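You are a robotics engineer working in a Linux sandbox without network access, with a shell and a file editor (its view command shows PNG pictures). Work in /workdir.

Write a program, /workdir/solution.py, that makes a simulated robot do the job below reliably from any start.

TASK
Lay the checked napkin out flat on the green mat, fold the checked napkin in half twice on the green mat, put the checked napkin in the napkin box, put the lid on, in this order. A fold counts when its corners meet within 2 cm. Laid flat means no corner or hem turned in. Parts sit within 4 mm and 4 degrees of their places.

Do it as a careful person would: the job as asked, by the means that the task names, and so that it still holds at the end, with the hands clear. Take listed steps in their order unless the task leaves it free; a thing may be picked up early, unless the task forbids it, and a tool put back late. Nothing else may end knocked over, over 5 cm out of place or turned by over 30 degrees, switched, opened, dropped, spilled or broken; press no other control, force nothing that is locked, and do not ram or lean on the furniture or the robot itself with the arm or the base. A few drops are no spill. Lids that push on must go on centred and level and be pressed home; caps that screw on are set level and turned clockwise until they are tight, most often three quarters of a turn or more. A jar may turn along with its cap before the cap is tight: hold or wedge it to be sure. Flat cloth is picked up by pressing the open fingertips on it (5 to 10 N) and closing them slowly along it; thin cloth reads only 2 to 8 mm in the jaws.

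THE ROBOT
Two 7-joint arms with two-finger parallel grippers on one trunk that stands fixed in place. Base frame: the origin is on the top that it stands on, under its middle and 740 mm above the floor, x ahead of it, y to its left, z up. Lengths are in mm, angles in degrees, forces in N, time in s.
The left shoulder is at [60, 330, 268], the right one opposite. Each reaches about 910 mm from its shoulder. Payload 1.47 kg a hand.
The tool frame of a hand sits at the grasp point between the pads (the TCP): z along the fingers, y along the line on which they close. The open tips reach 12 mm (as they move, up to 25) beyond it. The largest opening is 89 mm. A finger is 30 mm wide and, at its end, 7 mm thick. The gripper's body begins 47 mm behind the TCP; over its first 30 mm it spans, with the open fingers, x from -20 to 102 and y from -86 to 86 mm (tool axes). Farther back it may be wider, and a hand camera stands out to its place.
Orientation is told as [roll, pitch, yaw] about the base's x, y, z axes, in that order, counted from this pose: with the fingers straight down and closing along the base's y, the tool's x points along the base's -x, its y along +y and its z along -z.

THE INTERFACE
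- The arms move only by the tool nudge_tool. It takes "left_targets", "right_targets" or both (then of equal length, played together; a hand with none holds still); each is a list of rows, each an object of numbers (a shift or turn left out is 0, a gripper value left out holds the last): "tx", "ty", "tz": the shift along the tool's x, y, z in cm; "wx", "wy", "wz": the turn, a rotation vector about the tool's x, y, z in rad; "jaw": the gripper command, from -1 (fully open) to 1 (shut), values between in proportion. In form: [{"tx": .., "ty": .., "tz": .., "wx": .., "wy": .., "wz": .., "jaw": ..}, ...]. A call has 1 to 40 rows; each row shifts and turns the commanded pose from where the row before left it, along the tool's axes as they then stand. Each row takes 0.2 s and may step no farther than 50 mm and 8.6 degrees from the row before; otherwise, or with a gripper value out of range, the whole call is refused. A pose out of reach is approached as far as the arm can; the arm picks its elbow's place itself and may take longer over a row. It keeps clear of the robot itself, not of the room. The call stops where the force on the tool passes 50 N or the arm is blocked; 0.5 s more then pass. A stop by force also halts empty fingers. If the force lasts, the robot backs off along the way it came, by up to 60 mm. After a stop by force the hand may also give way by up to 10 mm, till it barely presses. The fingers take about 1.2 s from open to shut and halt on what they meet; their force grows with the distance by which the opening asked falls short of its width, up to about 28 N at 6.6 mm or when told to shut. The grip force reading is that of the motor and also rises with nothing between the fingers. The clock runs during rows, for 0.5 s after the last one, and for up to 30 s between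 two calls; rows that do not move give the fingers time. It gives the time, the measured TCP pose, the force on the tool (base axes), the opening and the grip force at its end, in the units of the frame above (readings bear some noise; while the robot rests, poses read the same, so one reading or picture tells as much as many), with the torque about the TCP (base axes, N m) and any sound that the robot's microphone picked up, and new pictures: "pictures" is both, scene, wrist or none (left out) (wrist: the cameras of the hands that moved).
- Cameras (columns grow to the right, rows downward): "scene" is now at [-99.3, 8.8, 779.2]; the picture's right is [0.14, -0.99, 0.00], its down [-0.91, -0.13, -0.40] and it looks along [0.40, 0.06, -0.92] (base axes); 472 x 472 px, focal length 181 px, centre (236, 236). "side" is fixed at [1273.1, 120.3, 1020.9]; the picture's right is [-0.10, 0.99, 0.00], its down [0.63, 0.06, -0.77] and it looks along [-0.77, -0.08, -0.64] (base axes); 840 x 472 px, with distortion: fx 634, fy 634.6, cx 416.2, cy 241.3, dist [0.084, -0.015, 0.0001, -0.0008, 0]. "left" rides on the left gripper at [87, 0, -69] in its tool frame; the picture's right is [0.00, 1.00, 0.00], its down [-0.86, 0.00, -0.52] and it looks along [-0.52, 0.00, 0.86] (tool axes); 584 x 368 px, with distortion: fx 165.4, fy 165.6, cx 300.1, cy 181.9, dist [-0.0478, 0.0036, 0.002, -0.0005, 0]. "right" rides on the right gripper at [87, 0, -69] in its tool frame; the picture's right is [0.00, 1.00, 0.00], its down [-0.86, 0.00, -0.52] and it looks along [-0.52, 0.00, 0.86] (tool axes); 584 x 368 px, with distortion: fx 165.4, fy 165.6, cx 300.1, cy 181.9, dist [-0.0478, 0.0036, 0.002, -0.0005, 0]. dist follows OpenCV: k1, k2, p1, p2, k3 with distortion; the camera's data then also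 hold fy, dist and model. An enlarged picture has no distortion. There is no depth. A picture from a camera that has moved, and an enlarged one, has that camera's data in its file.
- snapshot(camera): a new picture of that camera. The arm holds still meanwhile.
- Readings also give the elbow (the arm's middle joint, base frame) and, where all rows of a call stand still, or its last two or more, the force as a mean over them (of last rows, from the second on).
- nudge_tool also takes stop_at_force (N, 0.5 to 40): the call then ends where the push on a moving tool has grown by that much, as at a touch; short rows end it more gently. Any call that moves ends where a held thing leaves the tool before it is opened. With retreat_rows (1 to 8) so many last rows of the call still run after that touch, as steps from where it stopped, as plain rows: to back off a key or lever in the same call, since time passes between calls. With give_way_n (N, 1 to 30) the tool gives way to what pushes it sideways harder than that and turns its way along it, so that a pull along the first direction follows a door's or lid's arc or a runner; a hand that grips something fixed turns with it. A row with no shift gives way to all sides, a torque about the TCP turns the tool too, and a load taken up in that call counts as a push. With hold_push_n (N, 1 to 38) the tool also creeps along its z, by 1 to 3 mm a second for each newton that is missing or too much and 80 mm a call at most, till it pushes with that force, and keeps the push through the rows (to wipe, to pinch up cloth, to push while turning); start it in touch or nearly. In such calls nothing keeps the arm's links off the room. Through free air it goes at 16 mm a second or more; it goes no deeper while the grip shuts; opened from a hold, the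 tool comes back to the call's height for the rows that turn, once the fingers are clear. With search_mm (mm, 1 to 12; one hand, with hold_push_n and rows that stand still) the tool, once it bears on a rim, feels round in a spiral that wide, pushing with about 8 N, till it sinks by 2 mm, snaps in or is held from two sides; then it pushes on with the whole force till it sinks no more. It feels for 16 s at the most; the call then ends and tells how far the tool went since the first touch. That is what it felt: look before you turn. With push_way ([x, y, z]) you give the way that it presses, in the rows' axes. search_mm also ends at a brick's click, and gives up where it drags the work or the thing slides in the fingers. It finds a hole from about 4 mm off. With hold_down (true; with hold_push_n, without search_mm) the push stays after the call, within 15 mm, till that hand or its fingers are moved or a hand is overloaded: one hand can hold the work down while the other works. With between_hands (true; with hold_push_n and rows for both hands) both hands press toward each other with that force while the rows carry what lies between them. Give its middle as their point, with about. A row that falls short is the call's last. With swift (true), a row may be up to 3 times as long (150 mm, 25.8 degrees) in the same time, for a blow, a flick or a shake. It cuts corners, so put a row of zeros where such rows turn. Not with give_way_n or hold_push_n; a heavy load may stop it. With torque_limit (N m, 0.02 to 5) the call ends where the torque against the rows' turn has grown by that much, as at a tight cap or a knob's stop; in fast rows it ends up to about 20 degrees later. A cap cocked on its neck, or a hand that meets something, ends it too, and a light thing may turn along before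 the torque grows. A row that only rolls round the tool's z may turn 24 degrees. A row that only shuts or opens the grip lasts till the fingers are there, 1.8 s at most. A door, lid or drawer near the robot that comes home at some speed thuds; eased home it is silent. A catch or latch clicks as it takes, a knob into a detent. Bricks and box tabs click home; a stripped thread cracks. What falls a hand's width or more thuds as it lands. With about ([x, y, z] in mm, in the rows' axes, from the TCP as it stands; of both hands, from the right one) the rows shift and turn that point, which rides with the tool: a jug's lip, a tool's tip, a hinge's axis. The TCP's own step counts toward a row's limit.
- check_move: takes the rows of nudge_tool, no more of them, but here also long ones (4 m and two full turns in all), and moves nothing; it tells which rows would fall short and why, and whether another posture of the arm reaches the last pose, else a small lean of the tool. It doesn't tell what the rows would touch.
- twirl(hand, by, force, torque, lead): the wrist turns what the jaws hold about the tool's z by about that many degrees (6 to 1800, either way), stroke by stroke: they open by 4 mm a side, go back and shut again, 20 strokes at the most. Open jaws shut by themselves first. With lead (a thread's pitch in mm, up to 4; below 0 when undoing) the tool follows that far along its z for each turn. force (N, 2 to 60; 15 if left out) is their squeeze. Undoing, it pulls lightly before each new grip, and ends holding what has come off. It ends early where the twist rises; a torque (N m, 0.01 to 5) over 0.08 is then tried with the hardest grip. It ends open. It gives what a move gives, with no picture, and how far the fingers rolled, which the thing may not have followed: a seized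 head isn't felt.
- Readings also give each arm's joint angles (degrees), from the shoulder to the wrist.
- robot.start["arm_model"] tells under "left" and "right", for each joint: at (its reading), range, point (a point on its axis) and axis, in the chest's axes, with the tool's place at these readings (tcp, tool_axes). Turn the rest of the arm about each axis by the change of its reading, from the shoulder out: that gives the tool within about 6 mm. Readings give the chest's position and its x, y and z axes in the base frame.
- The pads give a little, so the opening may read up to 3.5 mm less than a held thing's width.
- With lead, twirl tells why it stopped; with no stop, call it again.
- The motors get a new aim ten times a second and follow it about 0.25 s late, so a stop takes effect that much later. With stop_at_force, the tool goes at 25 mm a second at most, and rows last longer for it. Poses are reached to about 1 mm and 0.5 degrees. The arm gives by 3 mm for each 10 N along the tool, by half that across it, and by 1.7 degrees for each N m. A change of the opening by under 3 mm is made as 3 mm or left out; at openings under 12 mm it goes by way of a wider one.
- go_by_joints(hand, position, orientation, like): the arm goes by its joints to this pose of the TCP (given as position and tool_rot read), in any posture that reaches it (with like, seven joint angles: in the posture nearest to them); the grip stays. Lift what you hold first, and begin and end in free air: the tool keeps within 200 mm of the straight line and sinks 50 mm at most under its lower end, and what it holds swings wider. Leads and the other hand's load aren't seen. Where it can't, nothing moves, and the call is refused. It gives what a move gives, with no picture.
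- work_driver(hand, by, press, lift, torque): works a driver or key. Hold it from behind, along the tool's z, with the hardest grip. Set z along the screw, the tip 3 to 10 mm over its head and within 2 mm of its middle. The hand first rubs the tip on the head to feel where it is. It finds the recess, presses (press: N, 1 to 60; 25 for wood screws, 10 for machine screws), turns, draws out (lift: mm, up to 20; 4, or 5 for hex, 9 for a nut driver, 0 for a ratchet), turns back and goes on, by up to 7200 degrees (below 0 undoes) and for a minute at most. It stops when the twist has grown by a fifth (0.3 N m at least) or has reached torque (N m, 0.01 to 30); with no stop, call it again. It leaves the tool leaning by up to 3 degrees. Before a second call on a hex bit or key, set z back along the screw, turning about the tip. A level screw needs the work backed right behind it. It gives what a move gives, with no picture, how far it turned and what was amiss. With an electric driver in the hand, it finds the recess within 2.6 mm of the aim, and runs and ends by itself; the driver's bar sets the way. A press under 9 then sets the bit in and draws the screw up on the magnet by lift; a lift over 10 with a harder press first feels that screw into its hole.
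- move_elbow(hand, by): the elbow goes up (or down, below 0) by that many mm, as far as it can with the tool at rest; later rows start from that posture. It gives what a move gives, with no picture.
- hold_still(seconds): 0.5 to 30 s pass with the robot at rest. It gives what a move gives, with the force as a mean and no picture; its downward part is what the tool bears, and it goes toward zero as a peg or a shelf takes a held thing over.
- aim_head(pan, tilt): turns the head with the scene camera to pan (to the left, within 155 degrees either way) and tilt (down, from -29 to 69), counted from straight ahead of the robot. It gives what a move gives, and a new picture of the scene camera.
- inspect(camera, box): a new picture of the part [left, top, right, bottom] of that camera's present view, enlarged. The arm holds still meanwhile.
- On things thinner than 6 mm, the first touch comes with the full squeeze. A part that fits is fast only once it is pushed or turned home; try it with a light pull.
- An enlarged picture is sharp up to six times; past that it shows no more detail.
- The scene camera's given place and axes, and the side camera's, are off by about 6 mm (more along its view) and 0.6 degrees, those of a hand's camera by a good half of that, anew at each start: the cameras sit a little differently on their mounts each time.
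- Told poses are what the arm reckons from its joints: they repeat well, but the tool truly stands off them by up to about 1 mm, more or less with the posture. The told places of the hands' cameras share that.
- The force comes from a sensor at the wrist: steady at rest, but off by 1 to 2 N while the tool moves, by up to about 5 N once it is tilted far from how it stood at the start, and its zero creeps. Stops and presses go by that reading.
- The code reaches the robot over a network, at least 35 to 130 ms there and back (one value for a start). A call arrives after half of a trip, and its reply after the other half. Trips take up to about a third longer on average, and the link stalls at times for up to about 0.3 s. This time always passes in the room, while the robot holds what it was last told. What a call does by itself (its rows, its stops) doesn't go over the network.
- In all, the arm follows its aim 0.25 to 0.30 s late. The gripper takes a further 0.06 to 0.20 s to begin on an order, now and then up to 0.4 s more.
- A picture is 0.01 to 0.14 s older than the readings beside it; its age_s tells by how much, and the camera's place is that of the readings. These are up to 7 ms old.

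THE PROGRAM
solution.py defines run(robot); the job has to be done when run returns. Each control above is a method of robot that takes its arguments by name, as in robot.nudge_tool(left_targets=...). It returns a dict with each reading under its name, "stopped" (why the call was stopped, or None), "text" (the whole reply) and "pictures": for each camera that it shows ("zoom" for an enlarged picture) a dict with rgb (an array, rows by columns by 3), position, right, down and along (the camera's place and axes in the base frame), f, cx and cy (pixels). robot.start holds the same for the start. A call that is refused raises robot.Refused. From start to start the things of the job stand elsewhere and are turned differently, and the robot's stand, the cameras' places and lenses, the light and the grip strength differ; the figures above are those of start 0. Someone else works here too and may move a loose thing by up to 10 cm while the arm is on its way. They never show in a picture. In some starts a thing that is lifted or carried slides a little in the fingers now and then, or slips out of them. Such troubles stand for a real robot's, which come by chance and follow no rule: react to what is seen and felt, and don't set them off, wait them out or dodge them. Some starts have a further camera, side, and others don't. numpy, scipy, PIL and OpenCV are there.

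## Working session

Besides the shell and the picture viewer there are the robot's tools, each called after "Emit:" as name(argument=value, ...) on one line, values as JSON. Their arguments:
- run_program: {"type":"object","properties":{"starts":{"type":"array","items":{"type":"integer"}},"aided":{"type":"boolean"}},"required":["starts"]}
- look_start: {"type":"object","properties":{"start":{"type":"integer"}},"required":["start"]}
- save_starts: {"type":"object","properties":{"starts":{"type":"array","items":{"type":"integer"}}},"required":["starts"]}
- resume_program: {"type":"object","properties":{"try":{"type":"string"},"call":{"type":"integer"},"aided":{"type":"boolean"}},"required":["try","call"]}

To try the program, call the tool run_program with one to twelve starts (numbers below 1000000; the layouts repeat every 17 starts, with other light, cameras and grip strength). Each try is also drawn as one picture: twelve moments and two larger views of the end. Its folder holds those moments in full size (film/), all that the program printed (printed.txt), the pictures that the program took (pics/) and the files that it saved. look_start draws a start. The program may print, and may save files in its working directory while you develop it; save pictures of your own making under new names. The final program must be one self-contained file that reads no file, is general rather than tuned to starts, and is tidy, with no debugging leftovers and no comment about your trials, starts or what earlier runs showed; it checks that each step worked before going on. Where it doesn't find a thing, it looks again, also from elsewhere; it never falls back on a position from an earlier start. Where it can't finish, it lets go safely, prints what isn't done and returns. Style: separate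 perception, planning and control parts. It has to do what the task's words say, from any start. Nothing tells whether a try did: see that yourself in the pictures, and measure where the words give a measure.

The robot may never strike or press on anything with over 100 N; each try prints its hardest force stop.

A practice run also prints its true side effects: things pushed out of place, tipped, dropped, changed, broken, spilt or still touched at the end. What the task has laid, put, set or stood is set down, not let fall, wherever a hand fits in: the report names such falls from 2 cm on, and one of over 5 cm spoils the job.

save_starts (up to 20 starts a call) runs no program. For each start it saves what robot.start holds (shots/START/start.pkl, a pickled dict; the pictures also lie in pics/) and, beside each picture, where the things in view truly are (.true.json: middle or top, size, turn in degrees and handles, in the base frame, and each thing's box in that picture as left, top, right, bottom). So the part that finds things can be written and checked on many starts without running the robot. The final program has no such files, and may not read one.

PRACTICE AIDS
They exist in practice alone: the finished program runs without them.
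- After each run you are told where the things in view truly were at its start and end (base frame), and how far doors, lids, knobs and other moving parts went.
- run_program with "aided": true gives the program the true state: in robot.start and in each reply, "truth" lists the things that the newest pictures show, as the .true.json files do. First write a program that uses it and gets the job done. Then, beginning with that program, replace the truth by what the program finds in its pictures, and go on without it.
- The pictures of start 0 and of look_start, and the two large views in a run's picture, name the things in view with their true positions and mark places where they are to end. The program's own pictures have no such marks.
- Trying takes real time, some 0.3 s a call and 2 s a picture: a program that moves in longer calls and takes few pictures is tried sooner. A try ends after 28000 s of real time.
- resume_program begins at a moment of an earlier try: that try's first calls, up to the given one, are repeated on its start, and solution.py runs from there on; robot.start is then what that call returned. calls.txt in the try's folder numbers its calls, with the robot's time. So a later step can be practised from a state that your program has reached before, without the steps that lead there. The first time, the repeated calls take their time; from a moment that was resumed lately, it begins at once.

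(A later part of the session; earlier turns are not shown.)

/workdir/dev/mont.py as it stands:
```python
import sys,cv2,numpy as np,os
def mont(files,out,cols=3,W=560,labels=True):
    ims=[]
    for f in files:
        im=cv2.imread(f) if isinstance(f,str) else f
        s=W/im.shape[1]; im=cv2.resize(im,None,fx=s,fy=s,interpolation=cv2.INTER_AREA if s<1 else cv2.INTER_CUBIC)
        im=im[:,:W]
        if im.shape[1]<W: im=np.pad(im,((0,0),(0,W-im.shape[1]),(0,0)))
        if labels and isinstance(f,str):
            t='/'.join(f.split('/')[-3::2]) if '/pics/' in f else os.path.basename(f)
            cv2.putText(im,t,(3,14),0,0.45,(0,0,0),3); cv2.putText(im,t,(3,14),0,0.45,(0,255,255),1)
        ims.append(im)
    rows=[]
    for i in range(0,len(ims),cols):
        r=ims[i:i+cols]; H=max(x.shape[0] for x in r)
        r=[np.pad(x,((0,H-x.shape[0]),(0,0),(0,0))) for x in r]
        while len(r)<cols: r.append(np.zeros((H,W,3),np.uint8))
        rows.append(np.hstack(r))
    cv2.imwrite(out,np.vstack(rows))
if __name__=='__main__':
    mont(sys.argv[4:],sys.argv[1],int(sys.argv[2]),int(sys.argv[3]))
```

```bash
cd /workdir && cat src/e_job.py
```

```text
# ======================================================================================
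# The job
# ======================================================================================

OWN_HAND = {'box': 'left', 'lid': 'right'}
STEPS = ('lay the napkin flat', 'fold it in half', 'fold it in half again', 'put it in the box', 'put the lid on')
HEAD_TURNS = ((0, 58), (25, 55), (-25, 55), (0, 40))


class Job:
    def __init__(self, robot):
        self.arms = Arms(robot)
        self.eyes = Eyes(self.arms)
        self.mat = None
        self.blocks = {}
        self.homes = {}
        self.clutter = []
        self.history = []
        self.done = 0

    # ----- looking --------------------------------------------------------------------

    def search(self, find):
        """What a finder makes of the head camera's pictures, tried with the head turned several ways."""
        self.arms.travel({})
        for pan, tilt in HEAD_TURNS:
            found = find(self.eyes.turn_head(pan, tilt))
            if found is not None:
                return found
        found = find(self.view_from('right', survey_pose(np.array([420., -60.]))))
        if found is None:
            raise GiveUp('something that the job needs is not to be seen')
        return found

    def view_from(self, hand, pose):
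        self.arms.travel({hand: pose})
        return self.eyes.snapshot(hand)

    def picture_of(self, block, hand, view):
        return self.eyes.close_up(hand, replace(block, side=block.side + 50).vertices(), view).picture

    def locate(self, name, hand, yaw=None):
        """Measures the box or the lid from straight above, following it if it has been moved."""
        for attempt in range(5):
            block = self.blocks[name]
            view = self.view_from(hand, hover_pose(hand, block.centre, 230, yaw))
            rough = find_blocks(view).get(name)
            fitted = rough and fit_block([self.picture_of(rough, hand, view)], rough, self.eyes.mounts[hand])
            if fitted:
                found = fitted[0]
            else:
                found = rough or self.search(lambda seen: find_blocks(seen).get(name))
            self.blocks[name] = replace(found, yaw=block.yaw + wrap(found.yaw - block.yaw, 90))
            DEV.note('locate', name, bool(fitted), self.blocks[name])
            if fitted and length(found.centre - block.centre) < 40:
                return self.blocks[name]
        raise Setback(f'the {name} could not be measured')

    def calibrate(self, name):
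        """Finds how a hand's camera sits on its mount, from views of a block at several turns and heights."""
        hand = OWN_HAND[name]
        for attempt in range(3):
            block = self.locate(name, hand)
            middle = easy_yaw(hand, block.centre)
            poses = [hover_pose(hand, block.centre + shift, z, middle + turn) for shift, z, turn in
                     (((50, 0), 340, 75), ((0, 0), 190, 75), ((0, 0), 190, -75), ((-40, 0), 340, -75))]
            pictures = [self.picture_of(block, hand, self.view_from(hand, pose)) for pose in poses]
            fitted = fit_block(pictures, replace(block, side=(BOX if name == 'box' else LID).side),
                               self.eyes.mounts[hand], calibrate=True, reaches=(12, 6, 3, 3))
            DEV.note('calibrate', name, fitted)
            if fitted and length(fitted[0].centre - block.centre) < 12:
                self.blocks[name], self.eyes.mounts[hand] = fitted
                return

    def survey(self):
        """Looks at the napkin from above, once nothing else is in the way; beside the mat if it is not on it."""
        for shift in ((0, 0), (-30, -120), (-30, 100)):
            pose = survey_pose(work_centre(self.mat) + shift)
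            view = self.view_from('right', pose)
            for name, block in intruders(find_blocks(view), self.blocks, self.mat).items():
                DEV.note('MOVED', name, block)
                self.blocks[name] = block
                self.park(name)
                view = self.view_from('right', pose)
            cloth = self.cloth_within('right', self.mat.low - 30, self.mat.high + 30, view)
            if cloth:
                return cloth
        box = self.blocks['box'].centre
        view = self.view_from('left', hover_pose('left', box - [60, 80], 370))
        cloth = self.cloth_within('left', np.array([150, box[1] - 330]), box + 250, view)
        if not cloth:
            raise GiveUp('the napkin is not to be seen')
        return cloth

    def cloth_within(self, hand, low, high, view=None, least=0.1):
        rim = at_height(list(itertools.product(*zip(low, high))), 0)
        cloth = find_cloth(self.eyes.close_up(hand, rim, view), self.mat, window=(low, high))
        DEV.show(cloth) if cloth else None
        return cloth if cloth and cloth.share > least else None

    # ----- box and lid ----------------------------------------------------------------

    def take(self, name, hand, grip):
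        opening = 26 if name == 'box' else 72
        self.arms.travel({hand: raised(grip)}, opening)
        self.arms.move([{hand: shifted(grip, z=32 if name == 'box' else 20)}])
        self.arms.move([{hand: grip}], step=5, stop_at_force=8)
        self.arms.wait([hand], opening=0)
        if not self.arms.holds(hand) or (self.arms.opening(hand) > 30) != (name == 'lid'):
            raise Setback(f'the grip on the {name} failed')

    def release(self, hand):
        self.arms.wait([hand], opening=min(self.arms.opening(hand) + 24, WIDE_OPEN), may_stop=True)
        self.arms.move([{hand: raised(self.arms.aim[hand])}], step=25, may_stop=True)

    def set_down(self, hand):
        """Lowers the box or the lid, if a hand still holds it, until it stands, and lets go."""
        self.arms.wait([hand], 3, may_stop=True)
        pose = self.arms.aim[hand]
        if self.arms.holds(hand) and self.arms.squeezes(hand):
            self.arms.move([{hand: pose_at(pose, 38, pose[3])}], step=3, may_stop=True, stop_at_force=3)
        self.release(hand)

    def way_to(self, name, hand, goal, cloth=None):
        """The poses of a hand that carries the box or the lid to a goal; None if there are none."""
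        others = [block.corners() for other, block in self.blocks.items() if other != name]
        route = plan_route(self.blocks[name], goal, others + self.clutter, self.mat)
        return route and plan_carry(name, self.blocks[name], route, hand, cloth)

    def carry(self, name, hand, goals, cloth=None):
        """Brings the box or the lid, just clear of the table, to the first goal within reach, and sees it there."""
        goal = next((goal for goal in goals if self.way_to(name, hand, goal, cloth)), None)
        if goal is None:
            raise GiveUp(f'there is no place for the {name}')
        for attempt in range(6):
            try:
                block = self.locate(name, hand)
                if length(block.centre - goal.centre) < 12 and abs(block.yaw - goal.yaw) < 5:
                    return
                poses = self.way_to(name, hand, goal, cloth)
                if not poses:
                    raise GiveUp(f'there is no way to carry the {name}')
                self.take(name, hand, poses[0])
                self.homes.setdefault(name, block)
                try:
                    self.arms.move([{hand: shifted(pose, z=8)} for pose in poses], step=30)
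                    self.arms.move([{hand: poses[-1]}], step=3, may_stop=True, stop_at_force=3)
                finally:
                    self.blocks[name] = carried(block, poses[0], self.arms.aim[hand])
                self.release(hand)
            except Setback as setback:
                DEV.note('SETBACK', setback)
                self.set_down(hand)
        raise GiveUp(f'the {name} could not be moved')

    def park(self, name, cloth=None):
        """Puts the box or the lid on a free place beside the work."""
        self.carry(name, OWN_HAND[name], parking_places(name, self.blocks[name], self.mat, self.clutter), cloth)

    def clear_mat(self):
        self.mat = self.search(find_mat)
        for name in OWN_HAND:
            self.blocks[name] = self.search(lambda view: find_blocks(view).get(name))
        for name in OWN_HAND:
            self.calibrate(name)
        overview = self.view_from('right', survey_pose(work_centre(self.mat)))
        self.mat = find_mat(overview) or self.mat
        DEV.note('mat', self.mat)
        for name, hand in OWN_HAND.items():
            around = self.view_from(hand, hover_pose(hand, self.blocks[name].centre, 340))
            self.clutter += find_clutter(around, self.mat, self.blocks[name])
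            DEV.note('clutter', [c.tolist() for c in self.clutter])
            self.park(name, find_cloth(overview, self.mat))

    # ----- laying flat ----------------------------------------------------------------

    def let_go(self):
        """Lowers whatever cloth the hands still hold onto the mat, opens them and lifts them clear."""
        arms, anyway = self.arms, dict(may_stop=True, guarded=False)
        holding = [hand for hand in HANDS if arms.opening(hand) < 12 and arms.holds(hand) and arms.aim[hand][2] > 45]
        empty = [hand for hand in HANDS if hand not in holding]
        if empty:
            arms.wait(empty, 2, max(30, *map(arms.opening, empty)), **anyway)
            arms.move([{hand: raised(arms.aim[hand]) for hand in empty}], **anyway)
        if holding:
            if empty:
                arms.move(plan_travel(arms.aim, {**arms.aim, empty[0]: REST[empty[0]]}), **anyway)
            middle = np.mean([arms.aim[hand][:2] for hand in holding], 0)
            shift = np.clip(middle, work_centre(self.mat) - 70, work_centre(self.mat) + 70) - middle
            over = arms.stance(holding, shift)
            arms.move([over, {hand: pose_at(pose, TIP + 12, pose[3]) for hand, pose in over.items()}], step=25, **anyway)
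            arms.wait(holding, 2, 30, **anyway)
            arms.move([{hand: raised(arms.aim[hand]) for hand in holding}], **anyway)

    def approach(self, lays, opening=None):
        """Brings the hands over the grasp of the first of the lays that the robot can carry out."""
        for lay in itertools.islice(lays, 12):
            start = lay.grasp.start
            try:
                self.arms.travel(lifted(start, FREE_HEIGHT - TIP), opening or PINCH_OPENINGS[lay.hold.kind])
            except Setback as setback:
                DEV.note('SETBACK approach', setback)
                continue
            if self.arms.reaches([start] + lay.lift() + lay.stances()):
                DEV.plan(lay)
                return lay
        raise Setback('the napkin is out of reach')

    def lay_out(self, lay):
        """Lifts the napkin by a hold, draws it taut between the hands and trails it out on the mat."""
        arms, hands = self.arms, lay.grasp.yaws
        arms.pinch(lay.grasp.start, lay.hold.kind)
        arms.move(lay.lift())
        gap = arms.stretch(lay.hold.width - 2 * INSET + 14) if len(hands) == 2 else arms.wait(hands, 3)
        DEV.note('gap', lay.grasp.gap, '->', gap)
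        arms.move(lay.stances(gap), step=25)
        if lay.hold.kind == 'hem':
            arms.smooth_out(hands, 25 * lay.course)
        else:
            arms.move([arms.stance(hands)] * 3 + [arms.stance(hands, z=40)], PINCH_OPENINGS[lay.hold.kind], step=15)
        self.history.append(lay)

    def lay_flat(self):
        """Unfolds the napkin until it lies flat on the mat, and gives it as it then lies."""
        touches = setbacks = 0
        for attempt in range(30):
            try:
                cloth = self.survey()
                DEV.stage(self, 'unfold')
                flaw = unevenness(cloth)
                if flaw <= max(touches - 2, 0) and self.mat.margin(outer_square(cloth)) > 0:
                    return cloth
                touches += flaw < 30
                holds = unfolding_holds(cloth, self.blocks, self.history)
                self.lay_out(self.approach(plan_unfolding(holds[setbacks % len(holds):], self.mat)))
                setbacks = 0
            except Setback as setback:
                DEV.note('SETBACK', setback)
                setbacks += 1
                self.let_go()
        raise GiveUp('the napkin would not lie flat')

    # ----- folding --------------------------------------------------------------------

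    def hang_and_lay(self, lay):
        """Lifts the napkin until both halves hang, trails it onto the mat and looks at it."""
        self.arms.move(lay.lift(), step=25)
        self.arms.wait(HANDS, 3)
        DEV.corners(self, lay, 'hang')
        self.arms.move(lay.stances(), step=15)
        DEV.corners(self, lay, 'landed')
        self.arms.let_fall_outward(HANDS, -lay.course)
        return self.survey()

    def fold_once(self, cloth):
        """Gives the folded napkin and the way from its hems to its crease."""
        lay = self.approach(first_folds(cloth, self.mat, self.blocks))
        DEV.corners(self, lay, 'before')
        self.arms.pinch(lay.grasp.start, 'middle')
        DEV.corners(self, lay, 'pinched')
        cloth = self.hang_and_lay(lay)
        DEV.corners(self, lay, 'end')
        DEV.stage(self, 'folded once', lay.course)
        if not is_folded(cloth, 1):
            raise Setback('the first fold is askew')
        return cloth, lay.course

    def raise_ridge(self, grasp):
        """Takes both layers of the folded napkin as a ridge, and gives the grasp as it then stands.

        A pinch takes only the top layer, but at the crease the other one is tied to it. Towing the
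        napkin from there makes both stand up at the far end too, between the other hand's fingers.
        """
        arms, (leader, at_crease), (follower, at_hems) = self.arms, *grasp.start.items()
        tow = 30 * unit(at_crease[:2] - at_hems[:2])
        arms.pinch({leader: at_crease}, 'middle')
        for height in (18, 14, 10):
            arms.move([{leader: shifted(at_crease, z=45)}], step=15)
            arms.regrip(leader, shifted(at_crease, z=height), 34)
            if arms.opening(leader) > 2.05 and not arms.wedged(leader):
                break
        arms.wait([follower], opening=40)
        arms.move([{leader: shifted(at_crease, z=38), follower: shifted(at_hems, z=20)}], step=20)
        arms.move([arms.stance(HANDS, tow)], step=8)
        DEV.shot(arms, follower, 'ridge')
        for aside, height in ((0, 20), (7, 14), (-7, 14), (0, 8)):
            arms.regrip(follower, shifted(at_hems, tow + aside * grasp.hold.inward, height), 40)
            if arms.opening(follower) > 2.5 and not arms.wedged(follower):
                arms.regrip(leader, shifted(at_crease, tow, height), 26)
                return grasp.moved(tow)
        raise Setback('the fingers do not hold both layers')

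    def fold_again(self, cloth, toward_crease):
        lay = self.approach(second_folds(cloth, toward_crease, self.mat, self.blocks))
        DEV.corners(self, lay, 'before')
        lay = replace(lay, grasp=self.raise_ridge(lay.grasp))
        DEV.corners(self, lay, 'pinched')
        cloth = self.hang_and_lay(lay)
        DEV.corners(self, lay, 'end')
        DEV.stage(self, 'folded twice', lay.course)
        if not is_folded(cloth, 2):
            raise Setback('the second fold is askew')
        return cloth, lay.course

    # ----- packing --------------------------------------------------------------------

    def pack(self, cloth, toward_crease):
        """Sets the box beside the folded napkin and lays the napkin into it with both hands."""
        hold = crease_hold(cloth, toward_crease)
        self.carry('box', 'left', packing_places(cloth, hold, self.blocks['box'], self.mat), cloth)
        hold = crease_hold(self.survey(), toward_crease)
        lay = self.approach(plan_packing(hold, self.blocks['box']), BITE + 10)
        DEV.corners(self, lay, 'before')
        self.arms.scoop(lay.grasp)
        DEV.corners(self, lay, 'pinched')
        self.arms.move(lay.lift(), step=30)
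        DEV.corners(self, lay, 'hang')
        self.arms.move(lay.stances(), step=15)
        DEV.corners(self, lay, 'landed')
        self.arms.let_fall_outward(HANDS, -lay.course)
        box = self.locate('box', 'left')
        view = self.view_from('left', hover_pose('left', box.centre - 87 * unit(box.centre - SHOULDER['left']), 260))
        DEV.stage(self, 'packed', lay.course)
        DEV.save(view, 'packed')
        DEV.corners(self, lay, 'end')
        if not lies_in_box(view, box):
            raise Setback('the napkin does not lie folded in the box')

    def fold_and_pack(self):
        for attempt in range(4):
            try:
                if self.done == 3:
                    self.park('box')
                self.done = 0
                cloth = self.lay_flat()
                self.done, self.history = 1, []
                cloth, toward_crease = self.fold_once(cloth)
                self.done = 2
                cloth, toward_crease = self.fold_again(cloth, toward_crease)
                self.done = 3
                self.pack(cloth, toward_crease)
                self.done = 4
                return
            except Setback as setback:
                DEV.note('SETBACK round', setback)
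                self.let_go()
        raise GiveUp('the napkin would not stay as it was laid')

    # ----- closing the box ------------------------------------------------------------

    def lid_in_hand(self, hand, lid, grip):
        """Measures where the lid hangs in the fingers."""
        pose = self.arms.measured(hand)
        rise = pose[2] - grip[2]
        expected = replace(carried(lid, grip, pose), foot=rise, top=LID.top + rise)
        fitted = fit_block([self.eyes.snapshot(hand).picture], expected, self.eyes.mounts[hand], reaches=(14, 6, 3))
        DEV.note('in hand', expected.centre, expected.yaw, fitted and (fitted[0].centre, fitted[0].yaw))
        return fitted[0] if fitted else expected

    def put_lid_on(self, hand):
        """Tells whether the lid went home; if it did not, it is put back on the table."""
        arms, box, lid = self.arms, self.locate('box', hand), self.locate('lid', hand)
        plan = plan_capping(lid, box, hand)
        if plan is None:
            raise Setback('the lid is out of reach')
        grip, seat = plan
        self.take('lid', hand, grip)
        route = [{hand: shifted(riding_pose(grip, lid, place), z=z)} for place, z in plan_lid_route(lid, seat, box, self.clutter, self.mat)]
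        try:
            arms.move(route + route[-1:], step=25)
        finally:
            self.blocks['lid'] = carried(lid, grip, arms.aim[hand])
        over = riding_pose(arms.measured(hand), self.lid_in_hand(hand, lid, grip), seat)
        arms.move([{hand: over}])
        arms.move([{hand: pose_at(over, grip[2] + 15, over[3])}], step=3, may_stop=True, stop_at_force=6)
        for force in (8, 18):
            arms.wait([hand], 5, hold_push_n=force)
            DEV.note('skirt', arms.measured(hand)[2] - grip[2])
        seated = arms.measured(hand)[2] - grip[2] < 25
        if not seated:
            arms.move([{hand: over}] + route[::-1], step=25)
            arms.move([{hand: grip}], step=3, may_stop=True, stop_at_force=3)
            self.blocks['lid'] = lid
        self.release(hand)
        return seated

    def close_box(self):
        """Brings the box back to where it stood and puts the lid on, handing the lid over if need be."""
        self.carry('box', 'left', [self.homes.get('box', self.blocks['box'])])
        DEV.stage(self, 'box home')
        for attempt in range(7):
            hand = next((h for h in HANDS[::-1] if plan_capping(self.blocks['lid'], self.blocks['box'], h)), None)
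            try:
                if hand is None:
                    self.carry('lid', 'right', relay_places(self.blocks['lid'], self.blocks['box'], self.mat))
                elif self.put_lid_on(hand):
                    self.done = 5
                    return
            except Setback as setback:
                DEV.note('SETBACK lid', setback)
                self.set_down(hand or 'right')
        raise GiveUp('the lid would not go on')


def run(robot):
    job = Job(robot)
    try:
        job.clear_mat()
        job.fold_and_pack()
        job.close_box()
        job.arms.travel({})
    except (Setback, GiveUp) as reason:
        DEV.note('TROUBLE', reason)
        job.let_go()
        if job.done < len(STEPS):
            print(f'Not done: {", ".join(STEPS[job.done:])}; {reason}.')
```

```bash
cd /workdir && sed -n 250,360p src/c_plan.py; cat src/d_control.py
```

```text
        return min(slack(stances), 60) - 0.1 * abs(seat.yaw - lid.yaw)

    yaw = lid.yaw + wrap(box.yaw - lid.yaw, 90)
    seats = [replace(lid, centre=box.centre, yaw=yaw + turn) for turn in (0, 90, -90)]
    best = max(itertools.product(grips_on('lid', lid, hand), seats), key=room)
    return best if room(best) > 5 else None


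def plan_lid_route(lid, seat, box, obstacles, mat):
    """Places that lead the lid to its seat, each with its height: low until it comes to the box."""
    places = [lid] + (plan_route(lid, seat, obstacles, mat) or [seat])
    near = [gap_between(place.corners(), box.corners()) < 15 for place in places]
    return [(place, BOX.top + 7 if any(near[:k + 2]) else 8) for k, place in enumerate(places)]


def relay_places(lid, box, mat):
    """Places on the mat, clear of the box, where both hands reach the lid; the best first."""
    places = [replace(lid, centre=np.array([x, y], float), yaw=lid.yaw - wrap(lid.yaw, 90))
              for x in range(230, 480, 30) for y in range(-260, 0, 20)]
    places = [place for place in places if gap_between(place.corners(), box.corners()) > 30]
    return sorted(places, key=lambda place: length(place.centre - [max(330, mat.low[0] + 110), -60]))


# ----- holds on the napkin ------------------------------------------------------------

@dataclass
class Hold:
    """Places on the napkin, one for each hand that is to take it, and the way from them into the cloth.

    Its kind is 'hem' for the very edge, 'loose' for two places farther in, 'tip' for one hand on a
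    tip of the outline and 'heap' for one hand on the top of a heap.
    """
    kind: str
    places: list
    inward: np.ndarray
    depth: float = DEEP                 # how far they lie from the edge
    width: float = NAPKIN               # the most cloth that there can be along that edge
    closing: list = None                # the lines on which the fingers shut, if not the inward one


def edge_hold(a, b, toward, depth):
    along = unit(b - a)
    inward = normal_toward(along, toward - a)
    places = [a + INSET * along + depth * inward, b - INSET * along + depth * inward]
    return Hold('hem', places, inward, depth, length(b - a))


def edge_holds(cloth, depth):
    """The holds on the four edges of a napkin that lies square, in the order of `outer_square`."""
    corners = cloth_corners(cloth)
    return [edge_hold(a, b, corners.mean(0), depth) for a, b in zip(corners, np.roll(corners, -1, 0))]


def onto_cloth(cloth, place, line):
    """The nearest place where a pinch along a line has both fingers on the cloth."""
    for _, dx, dy in sorted((np.hypot(dx, dy), dx, dy) for dx in range(-48, 49, 4) for dy in range(-48, 49, 4)):
        if cloth.covers([place + [dx, dy] + step * line for step in (-16, 0, 16)]).all():
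            return place + [dx, dy]
    return place


def loose_hold(cloth, places, inward, depth=DEEP, width=NAPKIN):
    """A hold near the places whose pinches run with the checks, since the cloth hardly buckles aslant."""
    closing = [cloth.along_checks(place, inward) for place in places]
    places = [onto_cloth(cloth, place, line) for place, line in zip(places, closing)]
    if len(places) == 1:
        return Hold('tip', places, inward, depth, width, closing)
    return Hold('loose', places, normal_toward(places[1] - places[0], inward), depth, width, closing)


def reuse(hold, last):
    """From 1 for a hold on the edge that was let go last to -1 for one on the edge that trailed."""
    return 0 if last is None or len(last.hold.places) == 1 else float(-last.course @ hold.inward)


def square_holds(cloth, last):
    """Holds on the hems of a nearly flat napkin. A turned-in edge is left to hang, since a pinch would fix it."""
    short = shortfalls(cloth, outer_square(cloth))
    wear = 6 if last is not None and last.hold.kind == 'hem' else 25
    flaws = [(short[k] + short[k - 3] + 2 * max(NAPKIN - 4 - hold.width, 0) + wear * reuse(hold, last), hold)
             for k, hold in enumerate(edge_holds(cloth, SHALLOW))]
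    return [replace(hold, width=NAPKIN) for _, hold in sorted(flaws, key=lambda item: item[0])]


def hem_end(cloth, corner, sign):
    """Where the hem that leaves a corner, ahead or back along the outline, is lost from sight."""
    points = cloth.along_outline(corner.index, 0, sign * (NAPKIN + 40))
    end, lag = 25, 14
    while end < len(points) - 1:
        run = unit(points[end] - points[0])
        if (unit(points[end] - points[end - lag]) @ run < np.cos(np.radians(38))
                or length(points[end] - points[0]) > NAPKIN + 8):
            break
        end += 1
    run = unit(points[end - lag] - points[0])
    for k in range(50, end - 35, 20):
        if cloth.follows_checks(points[k] + 22 * sign * left_of(run), points[k + 10] - points[k - 10]) < 0.1:
            return points[k]
    return points[np.argmax((points[:end] - points[0]) @ run)]


def hem_holds(cloth, last):
    """Holds along a hem that runs out from a clear corner, the most promising first."""
    found = []
    for corner, sign in itertools.product([c for c in cloth.corners if c.clear], (1, -1)):
        end = hem_end(cloth, corner, sign)
        other = min(cloth.corners, key=lambda c: length(c.place - end))
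        end, quality = (other.place, other.quality) if length(other.place - end) < 20 else (end, 0)
        reach = length(end - corner.place)
        whole = other.clear and quality > 0 and reach > NAPKIN - 22
        if reach > 0.62 * NAPKIN and cloth.share > 0.33:


# ======================================================================================
# Control
# ======================================================================================

WIDE_OPEN = 89.
PINCH_OPENINGS = {'hem': 26., 'loose': 32., 'tip': 30., 'heap': 44., 'middle': 30.}
COMPLIANCE = np.array([0.15, 0.15, 0.3])    # how far the arm gives for each newton


class Arms:
    """Moves the hands along stances and keeps track of their commanded poses."""

    def __init__(self, robot):
        self.robot = robot
        self.readings = dict(robot.start)
        self.aim = {hand: self.measured(hand) for hand in HANDS}

    def call(self, control, **arguments):
        try:
            reply = getattr(self.robot, control)(**arguments)
        except self.robot.Refused as refusal:
            raise Setback(f'{control} was refused: {refusal}')
        self.readings.update(reply)
        return reply

    def measured(self, hand):
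        turn = Rotation.from_euler('xyz', self.readings[f'{hand}_tool_rot'], degrees=True)
        axis = turn.apply(UP)
        lean = unit(np.cross(UP, axis)) * np.degrees(np.arccos(np.clip(axis[2], -1, 1)))
        yaw = (Rotation.from_rotvec(lean, degrees=True).inv() * turn).as_rotvec(degrees=True)[2]
        position = self.readings[f'{hand}_position']
        wound = self.readings[f'{hand}_joint angles'][6] * (1 if hand == 'left' else -1)
        expected = easy_yaw(hand, position) + wound
        return pose_at(position, position[2], expected + wrap(yaw - expected), lean)

    def opening(self, hand):
        return self.readings[f'{hand}_opening']

    def push(self, hand):
        return self.readings[f'{hand}_force'][2]

    def holds(self, hand):
        return self.opening(hand) > 0.5

    def squeezes(self, hand):
        return self.readings[f'{hand}_gripper_force'] > 10

    def stance(self, hands, xy=(0., 0.), z=0.):
        return {hand: shifted(self.aim[hand], xy, z) for hand in hands}

    def rows(self, stances, openings, step, turn):
        """The stances, each with its opening, and as many between them as keep the steps and turns small."""
        rows, last = [], self.aim
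        for stance, jaws in zip(stances, openings):
            change = {hand: pose - last[hand] for hand, pose in stance.items()}
            count = int(max(max(length(c[:3]) / step, length(c[3:]) / turn) for c in change.values())) + 1
            rows += [({hand: last[hand] + change[hand] * (k + 1) / count for hand in stance}, jaws)
                     for k in range(count)]
            last = stance
        return rows

    def targets(self, rows):
        """The rows as the robot takes them."""
        targets, last = {f'{hand}_targets': [] for hand in rows[0][0]}, self.aim
        for stance, jaws in rows:
            for hand, pose in stance.items():
                axes = tool_axes(last[hand])
                shift = axes.T @ (pose - last[hand])[:3] / 10
                turn = Rotation.from_matrix(axes.T @ tool_axes(pose)).as_rotvec()
                row = dict(zip(('tx', 'ty', 'tz', 'wx', 'wy', 'wz'), map(float, [*shift, *turn])))
                if jaws is not None:
                    row['jaw'] = float(np.clip(1 - 2 * jaws / WIDE_OPEN, -1, 1))
                targets[f'{hand}_targets'].append(row)
            last = stance
        return targets

    def reaches(self, stances):
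        """Whether the robot finds the stances within reach from where the hands are."""
        rows = self.rows(stances, [None] * len(stances), step=400, turn=90)
        return 'fall short' not in self.call('check_move', **self.targets(rows))['text']

    def move(self, stances, opening=None, step=40., may_stop=False, guarded=True, **options):
        """Moves through the stances; `opening` is one for all of them or a list. Tells whether it was stopped."""
        rows = self.rows(stances, opening if isinstance(opening, list) else [opening] * len(stances), step, 8.4)
        if guarded and min(pair_slack({**self.aim, **stance}) for stance, _ in rows) < min(pair_slack(self.aim), 0) - 12:
            raise Setback('the hands would come too close to each other')
        for first in range(0, len(rows), 40):
            stopped = self.send(rows[first:first + 40], options)
            if stopped and not may_stop:
                raise Setback(stopped)
            if stopped:
                return True
        return False

    def send(self, rows, options):
        stopped = self.call('nudge_tool', **self.targets(rows), **options)['stopped']
        for hand, aim in rows[-1][0].items():
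            pose = self.measured(hand)
            pose[:3] -= COMPLIANCE * self.readings[f'{hand}_force']
            error = pose - aim
            if 'hold_push_n' not in options and (length(error[:3]) > 15 or length(error[3:]) > 6):
                stopped = stopped or f'the {hand} hand fell short of its aim'
            self.aim[hand] = aim + error * (1 if stopped else np.array([1, 1, 1, 0.3, 0.3, 0.3]))
        return stopped

    def wait(self, hands, rows=1, opening=None, **options):
        self.move([self.stance(hands)] * rows, opening, **options)

    def travel(self, goal, opening=WIDE_OPEN):
        """Takes empty hands through free air; a hand with no goal goes out of the way."""
        goal = {**REST, **goal}
        stances = plan_travel(self.aim, goal)
        self.move(stances, [None] + [opening] * (len(stances) - 1), step=49)

    def press(self, hands, force):
        for _ in range(4):
            self.wait(hands, 2, hold_push_n=force)
            if all(self.push(hand) > 0.5 * force for hand in hands):
                return

    def pinch(self, stance, kind):
        """Presses the open fingers onto the cloth and shuts them; this takes the top layer alone."""
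        opening = PINCH_OPENINGS[kind]
        for height in (18, 7) if kind == 'heap' else ():
            self.move([lifted(stance, 60), lifted(stance, height)], opening, step=20)
            self.wait(stance, opening=0)
            self.move([self.stance(stance, z=14)], may_stop=True)
            if all(map(self.holds, stance)):
                return
        for wider in (0, 8, 16):
            self.move([lifted(stance, 14), lifted(stance, 2.5)], opening + wider)
            self.press(stance, 5 + wider / 5)
            self.wait(stance, opening=0, hold_push_n=5 + wider / 5)
            self.move([self.stance(stance, z=14)], may_stop=True)
            stance = {hand: pose for hand, pose in stance.items() if not self.holds(hand)}
            if not stance:
                return
        raise Setback('the fingers are empty')

    def wedged(self, hand):
        """Whether a wad keeps the fingers from closing on the other layers."""
        return self.opening(hand) > 5.5

    def regrip(self, hand, pose, opening):
        """Opens the fingers, takes them to another place on a ridge and shuts them there."""
        self.wait([hand], 3, opening)
        self.move([{hand: pose}], step=10)
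        self.wait([hand], opening=0, may_stop=True)
        self.wait([hand], 2)
        DEV.note('INFO regrip', hand, self.opening(hand))

    def scoop(self, grasp):
        """Pins the cloth with the inner fingers while the outer ones push its edge up; this takes all layers.

        Where the edge wedges the fingers, the inner one draws the top layer back a little and they shut again.
        """
        def close(hands, steps):
            stances = [grasp.moved(drawn * grasp.hold.inward).pinning(max(opening, 4)) for opening, drawn in steps]
            self.move([{hand: shifted(stance[hand], z=sink[hand]) for hand in hands} for stance in stances],
                      [float(opening) for opening, _ in steps])
            DEV.note('INFO scoop', [(hand, self.opening(hand), self.push(hand)) for hand in hands])
            return [hand for hand in hands if self.wedged(hand)]

        widest = grasp.hold.depth + 10
        start = grasp.pinning(widest)
        self.move([lifted(start, 40), lifted(start, 6)], widest, step=25)
        self.press(start, 5)
        sink = {hand: self.aim[hand][2] - pose[2] for hand, pose in start.items()}
        hands = close(start, [(opening, 0) for opening in [*np.repeat(np.arange(widest, 11, -5), 2), *[0] * 8]])
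        for before, drawn in ((0, 7), (7, 13), (13, 4)):
            if hands:
                hands = close(hands, [(20, before)] * 3 + [(20, drawn)] * 2 + [(14, drawn)] * 2 + [(0, drawn)] * 7)
        self.move([self.stance(start, z=16)], may_stop=True)
        if not all(map(self.holds, start)):
            raise Setback('the fingers are empty')

    def stretch(self, widest):
        """Parts the hands until the cloth between them is taut, and tells how far apart they may be."""
        apart = self.aim['left'][:2] - self.aim['right'][:2]
        half = unit(apart) * max(widest - length(apart), 0) / 2
        self.move([{'left': shifted(self.aim['left'], half), 'right': shifted(self.aim['right'], -half)}],
                  step=3.5, may_stop=True, stop_at_force=2.5)
        if not all(map(self.holds, HANDS)):
            raise Setback('the cloth has slipped from the fingers')
        return length(self.aim['left'][:2] - self.aim['right'][:2]) - 6

    def smooth_out(self, hands, stroke):
        """Opens the fingers while they press, which undoes their pinch, and draws the cloth along."""
        self.press(hands, 3)
        self.move([self.stance(hands)] * 3 + [self.stance(hands, stroke), self.stance(hands, stroke, 30)],
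                  [12, 19, 26, None, None], step=8)

    def let_fall_outward(self, hands, inward):
        """Opens the hands by their outer fingers alone, so that the held edge falls outward, and rises."""
        openings = [12., 20., 28., 28.]
        self.move([self.stance(hands, -inward * o / 2) for o in openings] + [self.stance(hands, -36 * inward, 34)],
                  openings + [None], step=15)


class Eyes:
    """Takes pictures, and keeps what it has learnt about the mounts of the hands' cameras."""

    def __init__(self, arms):
        self.arms = arms
        self.mounts = {camera: np.zeros(6) for camera in (*HANDS, 'scene')}

    def snapshot(self, camera):
        return View(self.arms.call('snapshot', camera=camera)['pictures'][camera], self.mounts[camera])

    def close_up(self, camera, points, view=None):
        """An enlarged view that shows the points, as far as the camera's present view has them."""
        view = view or self.snapshot(camera)
        pixels = view.project(points)
        pixels = pixels[np.isfinite(pixels).all(1)]
        size = view.picture['rgb'].shape[1::-1]
        low = np.clip(pixels.min(0, initial=1e4), 0, size)
        high = np.clip(pixels.max(0, initial=-1e4), 0, size)
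        if min(high - low) < 12:
            return view
        reply = self.arms.call('inspect', camera=camera, box=[int(v) for v in (*low, *high)])
        return View(reply['pictures']['zoom'], self.mounts[camera])

    def turn_head(self, pan, tilt):
        return View(self.arms.call('aim_head', pan=pan, tilt=tilt)['pictures']['scene'])
```

Emit:
resume_program(try="039_start8", call=159, aided=true)

```text
start 8: the program ran to its end; ended at 325 s after 38 calls; force stops 0; side effects: none; picture: runs/066_start8/film.png
truly, at the start (base frame, mm): checked napkin middle [383.0, -50.0, 22.0], its own corners [[463.0, -90.0, 1.0], [407.0, 15.0, 1.0], [423.0, -12.0, 23.0], [300.0, -149.0, 12.0]], 18% lying open; green mat top [315.0, -50.0, 0.0], turned 90.0 degrees; napkin box top [309.0, 169.0, 4.0], turned -151.0 degrees; napkin box middle [309.0, 169.0, 20.0], turned -151.0 degrees; bow lid middle [294.0, -331.0, 22.0], turned 148.0 degrees
truly, at the end (base frame, mm): checked napkin middle [402.0, -119.0, 5.0], its own corners [[344.0, -35.0, 1.0], [338.0, -36.0, 1.0], [311.0, -46.0, 1.0], [352.0, -35.0, 1.0]], 27% lying open; green mat top [315.0, -50.0, 0.0], turned 90.0 degrees; napkin box top [312.0, 380.0, 4.0], turned -180.0 degrees; napkin box middle [312.0, 380.0, 20.0], turned -180.0 degrees; bow lid middle [312.0, -384.0, 22.0], turned -179.0 degrees
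hang_and_lay
    self.arms.let_fall_outward(HANDS, -lay.course)
    ~~~~~~~~~~~~~~~~~~~~~~~~~~^^^^^^^^^^^^^^^^^^^^
  File "solution.py", line 1435, in let_fall_outward
    self.move([self.stance(hands, -inward * o / 2) for o in openings] + [self.stance(hands, -36 * inward, 34)],
    ~~~~~~~~~^^^^^^^^^^^^^^^^^^^^^^^^^^^^^^^^^^^^^^^^^^^^^^^^^^^^^^^^^^^^^^^^^^^^^^^^^^^^^^^^^^^^^^^^^^^^^^^^^^
              openings + [None], step=15)
              ^^^^^^^^^^^^^^^^^^^^^^^^^^^
  File "solution.py", line 1329, in move
    raise Setback(stopped)
<run_path>.Setback: the left hand fell short of its aim
```

```bash
cd /workdir && cut -c1-260 runs/066_start8/log.txt | tail -40; ls runs/066_start8; tail -12 runs/066_start8/calls.txt | cut -c1-400
```

```text
[187 214s c310.4] nudge 3  r:[357.  -92.3  38.3] [ 0.  0. 90.] F[0.5, -0.1, -0.2] M[0.01, 0.09, 0.0] o26.5 g0 j[140, 10, 121]
[188 232s c312.6] nudge 1  r:[357.5 -92.6  38.1] [ 0.  0. 90.] F[0.5, 0.0, -0.1] M[0.02, 0.1, 0.02] o2.7 g28 j[140, 10, 121]
[189 240s c313.7] nudge 2  r:[357.5 -92.6  38.1] [ 0.  0. 90.] F[0.7, 0.2, -0.1] M[-0.01, 0.11, 0.0] o2.7 g28 j[140, 10, 121]
  NOTE INFO regrip right 2.7
[190 242s c313.7] inspe  {'camera': 'right', 'box': [110, 50, 490, 310]}
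  TRUE napkin [[233, 29, 2], [233, 33, 1], [494, 27, 3], [477, 32, 3]] open 0.39 top 47.0 d [4, 261, 18, 244, 261, 244]
[191 244s c313.7] inspe  {'camera': 'left', 'box': [110, 50, 490, 310]}
  NOTE REL pinched [[-138, -56, 3], [-121, -61, 3], [123, -62, 1], [123, -58, 2]]
[192 276s c316.6] nudge 11  l:[278.1 -18.9 194.1] [  -0.2   -0.1 -101.3] F[0.4, -0.4, -0.6] M[0.05, 0.07, 0.01] o2.7 g28 j[56, 16, 124] r:[ 252.2 -141.8  195. ] [-0.2  0.2 78.6] F[0.8, -0.3, 0.2] M[0.03, 0.13, 0.03] o2.7 g28 j[156, -18, 162]
[193 287s c317.8] nudge 3  l:[278.4 -18.8 193.9] [  -0.1   -0.1 -101.3] F[0.2, -0.4, -0.6] M[0.05, 0.05, 0.01] o2.7 g28 j[56, 16, 124] r:[ 252.3 -141.6  194.8] [-0.1  0.2 78.7] F[0.7, -0.3, 0.0] M[0.04, 0.1, 0.03] o2.7 g28 j[156, -18, 162]
[194 289s c317.8] inspe  {'camera': 'left', 'box': [110, 50, 490, 310]}
  TRUE napkin [[265, -26, 46], [275, -25, 39], [292, -46, 13], [288, -33, 41]] open 0.07 top 204.0 d [12, 37, 31, 25, 47, 15]
  NOTE REL hang [[205, -39, 13], [212, -51, 41], [226, -57, 39], [236, -54, 46]]
[195 344s c323.0] nudge 22  l:[476.  -59.6  38.2] [ -35.     0.3 -101.6] F[1.1, -0.7, 0.9] M[0.04, 0.04, -0.05] o2.7 g28 j[36, -15, 126] r:[ 451.7 -182.2   39.3] [35.   0.  78.8] F[0.2, 0.3, 1.1] M[-0.06, -0.02, 0.04] o2.7 g28 j[131, 40, 87]
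[196 346s c323.0] inspe  {'camera': 'left', 'box': [110, 50, 490, 310]}
  TRUE napkin [[344, -35, 1], [338, -35, 1], [311, -46, 1], [352, -35, 1]] open 0.25 top 46.0 d [6, 29, 42, 8, 35, 14]
  NOTE REL landed [[187, -43, 1], [149, -62, 1], [162, -59, 1], [157, -60, 1]]
[197 361s c324.8] nudge 7  l:[496.4 -64.2  50.4] [ -34.9   -0.3 -101.4] F[0.9, -0.3, 1.0] M[0.0, 0.04, -0.03] o27.9 g0 j[33, -15, 122] r:[ 479.3 -188.1   61.8] [34.9  0.  78.8] F[0.1, 0.5, 0.7] M[-0.08, -0.01, 0.04] o28.3 g0 j[131, 39, 88]
    ! left hand out of reach, approached as far as the arm can: row 6 (row 6: the arm is stretched; short by 14.0 mm and 0.0 degrees)
  NOTE EXCEPTION Traceback (most recent call last):
  File "solution.py", line 1964, in run
    try: (experiment if 'experiment' in globals() else _run)(DEV.wrap(robot))
         ~~~~~~~~~~~~~~~~~~~~~~~~~~~~~~~~~~~~~~~~~~~~~~~~~~~^^^^^^^^^^^^^^^^^
  File "solution.py", line 1973, in experiment
    cloth,toward=job.fold_again(job.survey(),job.extra)
                 ~~~~~~~~~~~~~~^^^^^^^^^^^^^^^^^^^^^^^^
  File "solution.py", line 1763, in fold_again
    cloth = self.hang_and_lay(lay)
  File "solution.py", line 1717, in hang_and_lay
    self.arms.let_fall_outward(HANDS, -lay.course)
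    ~~~~~~~~~~~~~~~~~~~~~~~~~~^^^^^^^^^^^^^^^^^^^^
  File "solution.py", line 1435, in let_fall_outward
    self.move([self.stance(hands, -inward * o / 2) for o in openings] + [self.stance(hands, -36 * inward, 34)],
    ~~~~~~~~~^^^^^^^^^^^^^^^^^^^^^^^^^^^^^^^^^^^^^^^^^^^^^^^^^^^^^^^^^^^^^^^^^^^^^^^^^^^^^^^^^^^^^^^^^^^^^^^^^^
              openings + [None], step=15)
              ^^^^^^^^^^^^^^^^^^^^^^^^^^^
  File "solution.py", line 1329, in move
    raise Setback(stopped)
<run_path>.Setback: the left hand fell short of its aim

calls.txt
film
film.png
log.txt
peek_0177_ridge_l.png
peek_0190_pinched_r.png
peek_0191_pinched_l.png
peek_0194_hang_l.png
peek_0196_landed_l.png
pics
printed.txt
solution.py
top_01.png
186 309.1 s nudge_tool
187 310.4 s nudge_tool
188 312.6 s nudge_tool
189 313.7 s nudge_tool
190 313.7 s inspect
191 313.8 s inspect
192 316.6 s nudge_tool
193 317.8 s nudge_tool
194 317.9 s inspect
195 323.0 s nudge_tool
196 323.0 s inspect
197 324.8 s nudge_tool
```

View /workdir/runs/066_start8/film.png

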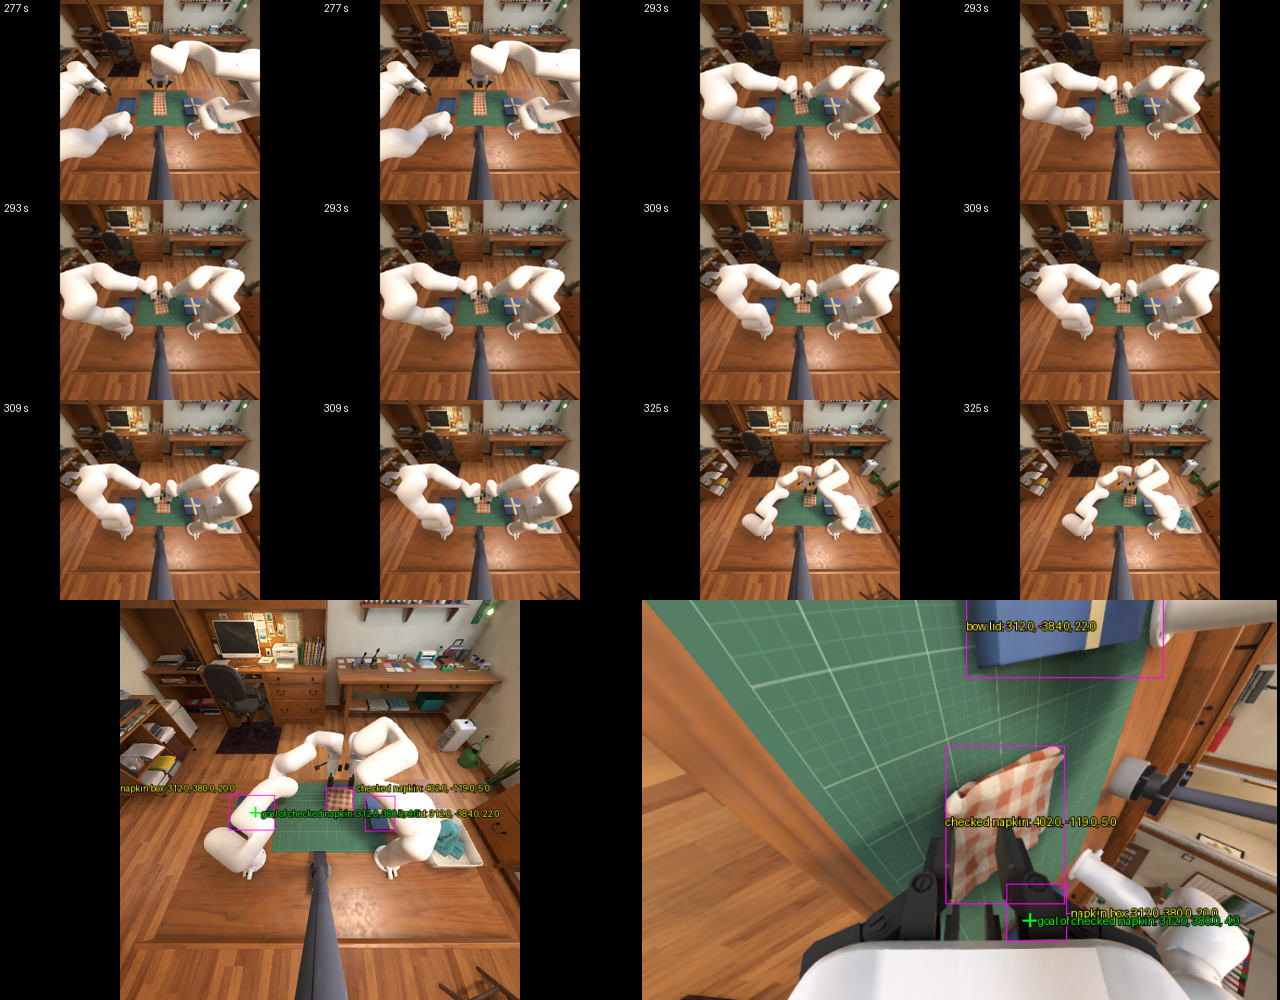

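```bash
cd /workdir && cut -c1-230 runs/066_start8/log.txt | head -42; python3 dev/mont.py v/m.png 3 600 runs/066_start8/peek_*.png
```

```text
  NOTE INFO variant 039_start8,pack
  NOTE restored 276.6 276.9
[160 3s c277.9] nudge 2  l:[300.4 480.8 259.5] [   0.     0.1 -179.8] F[0.3, -0.4, -0.4] M[0.05, 0.07, -0.01] o88.8 g0 j[-11, -7, -24] r:[288.6   0.1 369.5] [  0.   12.1 179.7] F[0.8, -0.6, -0.4] M[0.08, 0.09, 0.02] o88.8 g0 j[153
[161 5s c277.9] snaps  {'camera': 'right'}
  TRUE napkin [[200, 74, 1], [201, 76, 1], [516, 81, 3], [515, 80, 4]] open 0.49 top 15.0 d [2, 315, 2, 315, 316, 314]
  TRUE napkin box [312.0, 380.0, 20.0] -180.0 tilt 0 [0.0, 40.0]
  TRUE bow lid [312.0, -384.0, 22.0] -179.0 tilt 0 [0.0, 44.0]
[162 6s c277.9] inspe  {'camera': 'right', 'box': [184, 37, 457, 224]}
[163 13s c281.8] nudge 13  l:[354.6  62.6 110. ] [  0.    0.1 -90.5] F[0.3, -0.5, -0.7] M[0.06, 0.08, -0.02] o30.4 g0 j[52, 6, 128] r:[356.6 -62.6 109.9] [-0.1  0.  90. ] F[0.4, -0.3, -0.2] M[0.04, 0.07, 0.0] o29.6 g0 j[137, -4, 1
[164 13s c281.8] check 14 
    ! every row is in reach
  NOTE plan middle w160 rl t-11 c-11 -225
  NOTE REL before [[-160, -80, 3], [-159, -79, 4], [155, -75, 1], [156, -73, 1]]
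[165 18s c283.1] nudge 3  r:[355.6 -61.   27.3] [ 0.   0.1 89.9] F[0.7, -0.2, 0.0] M[0.02, 0.1, 0.01] o29.6 g0 j[145, 16, 121]
[166 25s c284.1] nudge 2 {'hold_push_n': 5.0} r:[356.3 -60.6  26.3] [-0.1 -0.1 90. ] F[-0.6, -1.4, 6.8] M[0.02, 0.15, 0.02] o30.0 g1 j[146, 16, 120]
[167 45s c286.1] nudge 1 {'hold_push_n': 5.0} r:[357.1 -60.5  26.6] [ 0.3 -0.2 90.2] F[1.0, -0.4, 4.3] M[0.02, 0.08, 0.01] o3.6 g28 j[146, 17, 120]
[168 51s c286.9] nudge 1  r:[355.6 -62.1  37.5] [ 0.4 -0.1 90.2] F[0.6, -0.4, 0.1] M[0.05, 0.09, 0.01] o1.7 g28 j[143, 14, 122]
[169 57s c288.1] nudge 3  r:[356.5 -61.   70.3] [-0.1  0.  89.8] F[0.6, -0.2, -0.3] M[0.02, 0.09, 0.02] o1.7 g27 j[139, 5, 129]
[170 64s c289.7] nudge 3  r:[356.5 -61.   70.3] [ 0.   0.  89.8] F[0.7, -0.2, -0.2] M[0.02, 0.1, 0.0] o33.6 g0 j[139, 5, 129]
[171 67s c290.9] nudge 3  r:[356.7 -62.4  42.7] [ 0.   0.1 89.8] F[0.7, -0.3, 0.3] M[0.03, 0.11, 0.0] o33.6 g0 j[140, 13, 123]
[172 77s c292.5] nudge 1  r:[356.5 -62.5  42.4] [ 0.  0. 90.] F[0.8, -0.3, 0.3] M[0.05, 0.13, -0.01] o2.3 g28 j[140, 13, 123]
[173 85s c293.5] nudge 2  r:[356.5 -62.6  42.4] [ 0.  0. 90.] F[0.9, -0.3, 0.4] M[0.05, 0.14, 0.0] o2.3 g28 j[140, 13, 123]
  NOTE INFO regrip right 2.3
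[174 92s c294.5] nudge 1  l:[354.7  62.8 110. ] [  0.    0.1 -90. ] F[0.3, -0.4, -0.6] M[0.05, 0.06, -0.01] o40.3 g0 j[52, 6, 128]
[175 102s c295.9] nudge 4  l:[356.1  62.9  44.7] [  0.    0.1 -90. ] F[0.3, -0.5, -0.3] M[0.06, 0.06, -0.01] o40.3 g0 j[48, -16, 144] r:[357.3 -61.5  62.9] [ 0.  0. 90.] F[0.4, -0.2, -0.3] M[0.03, 0.07, -0.01] o2.3 g28 j[137, 7, 1
[176 112s c297.4] nudge 4  l:[356.7  34.   44.8] [  0.    0.1 -89.9] F[0.4, -0.3, -0.5] M[0.04, 0.08, -0.02] o40.3 g0 j[46, -20, 150] r:[356.4 -90.8  63. ] [ 0.  0. 90.] F[0.7, -0.1, -0.5] M[0.02, 0.12, 0.0] o2.3 g28 j[134, 2, 127
[177 114s c297.4] inspe  {'camera': 'left', 'box': [200, 130, 400, 270]}
  TRUE napkin [[233, 36, 2], [232, 40, 1], [497, 34, 4], [489, 32, 4]] open 0.4 top 57.0 d [4, 265, 8, 256, 264, 257]
[178 123s c298.7] nudge 3  l:[356.6  34.   44.8] [  0.    0.1 -90. ] F[0.4, -0.4, -0.4] M[0.06, 0.08, -0.02] o40.3 g0 j[46, -20, 150]
[179 130s c299.5] nudge 1  l:[356.4  32.9  44.5] [  0.    0.1 -90. ] F[0.5, -0.3, -0.3] M[0.04, 0.1, -0.01] o40.3 g0 j[46, -20, 150]
[180 142s c301.1] nudge 1  l:[356.5  33.   44.5] [  0.   -0.4 -90. ] F[0.3, -0.4, -0.4] M[0.05, 0.08, -0.01] o2.3 g28 j[46, -20, 149]
[181 150s c302.1] nudge 2  l:[356.5  33.   44.5] [  0.   -0.4 -90. ] F[0.4, -0.3, -0.4] M[0.04, 0.09, -0.01] o2.3 g28 j[46, -20, 149]
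  NOTE INFO regrip left 2.3
[182 162s c304.0] nudge 3  l:[356.5  33.   44.5] [  0.   -0.4 -90. ] F[0.5, -0.5, -0.3] M[0.06, 0.1, -0.02] o39.7 g0 j[46, -20, 149]
[183 169s c304.9] nudge 1  l:[348.5  34.2  37.8] [  0.1   0.1 -90. ] F[0.6, -0.6, -0.2] M[0.07, 0.12, -0.01] o39.7 g0 j[45, -21, 151]
[184 181s c306.5] nudge 1  l:[348.4  33.9  38.8] [  0.1   0.1 -90. ] F[0.7, -0.7, -0.3] M[0.1, 0.12, -0.02] o2.7 g28 j[46, -21, 151]
[185 189s c307.5] nudge 2  l:[348.4  33.9  38.8] [  0.1   0.1 -90. ] F[0.6, -0.7, -0.3] M[0.1, 0.12, -0.02] o2.7 g28 j[46, -21, 151]
  NOTE INFO regrip left 2.7
[186 202s c309.1] nudge 3  r:[356.4 -90.8  62.9] [ 0.  0. 90.] F[0.6, -0.2, -0.4] M[0.02, 0.1, 0.0] o26.5 g0 j[134, 2, 127]
[187 214s c310.4] nudge 3  r:[357.  -92.3  38.3] [ 0.  0. 90.] F[0.5, -0.1, -0.2] M[0.01, 0.09, 0.0] o26.5 g0 j[140, 10, 121]
[188 232s c312.6] nudge 1  r:[357.5 -92.6  38.1] [ 0.  0. 90.] F[0.5, 0.0, -0.1] M[0.02, 0.1, 0.02] o2.7 g28 j[140, 10, 121]
[189 240s c313.7] nudge 2  r:[357.5 -92.6  38.1] [ 0.  0. 90.] F[0.7, 0.2, -0.1] M[-0.01, 0.11, 0.0] o2.7 g28 j[140, 10, 121]
```

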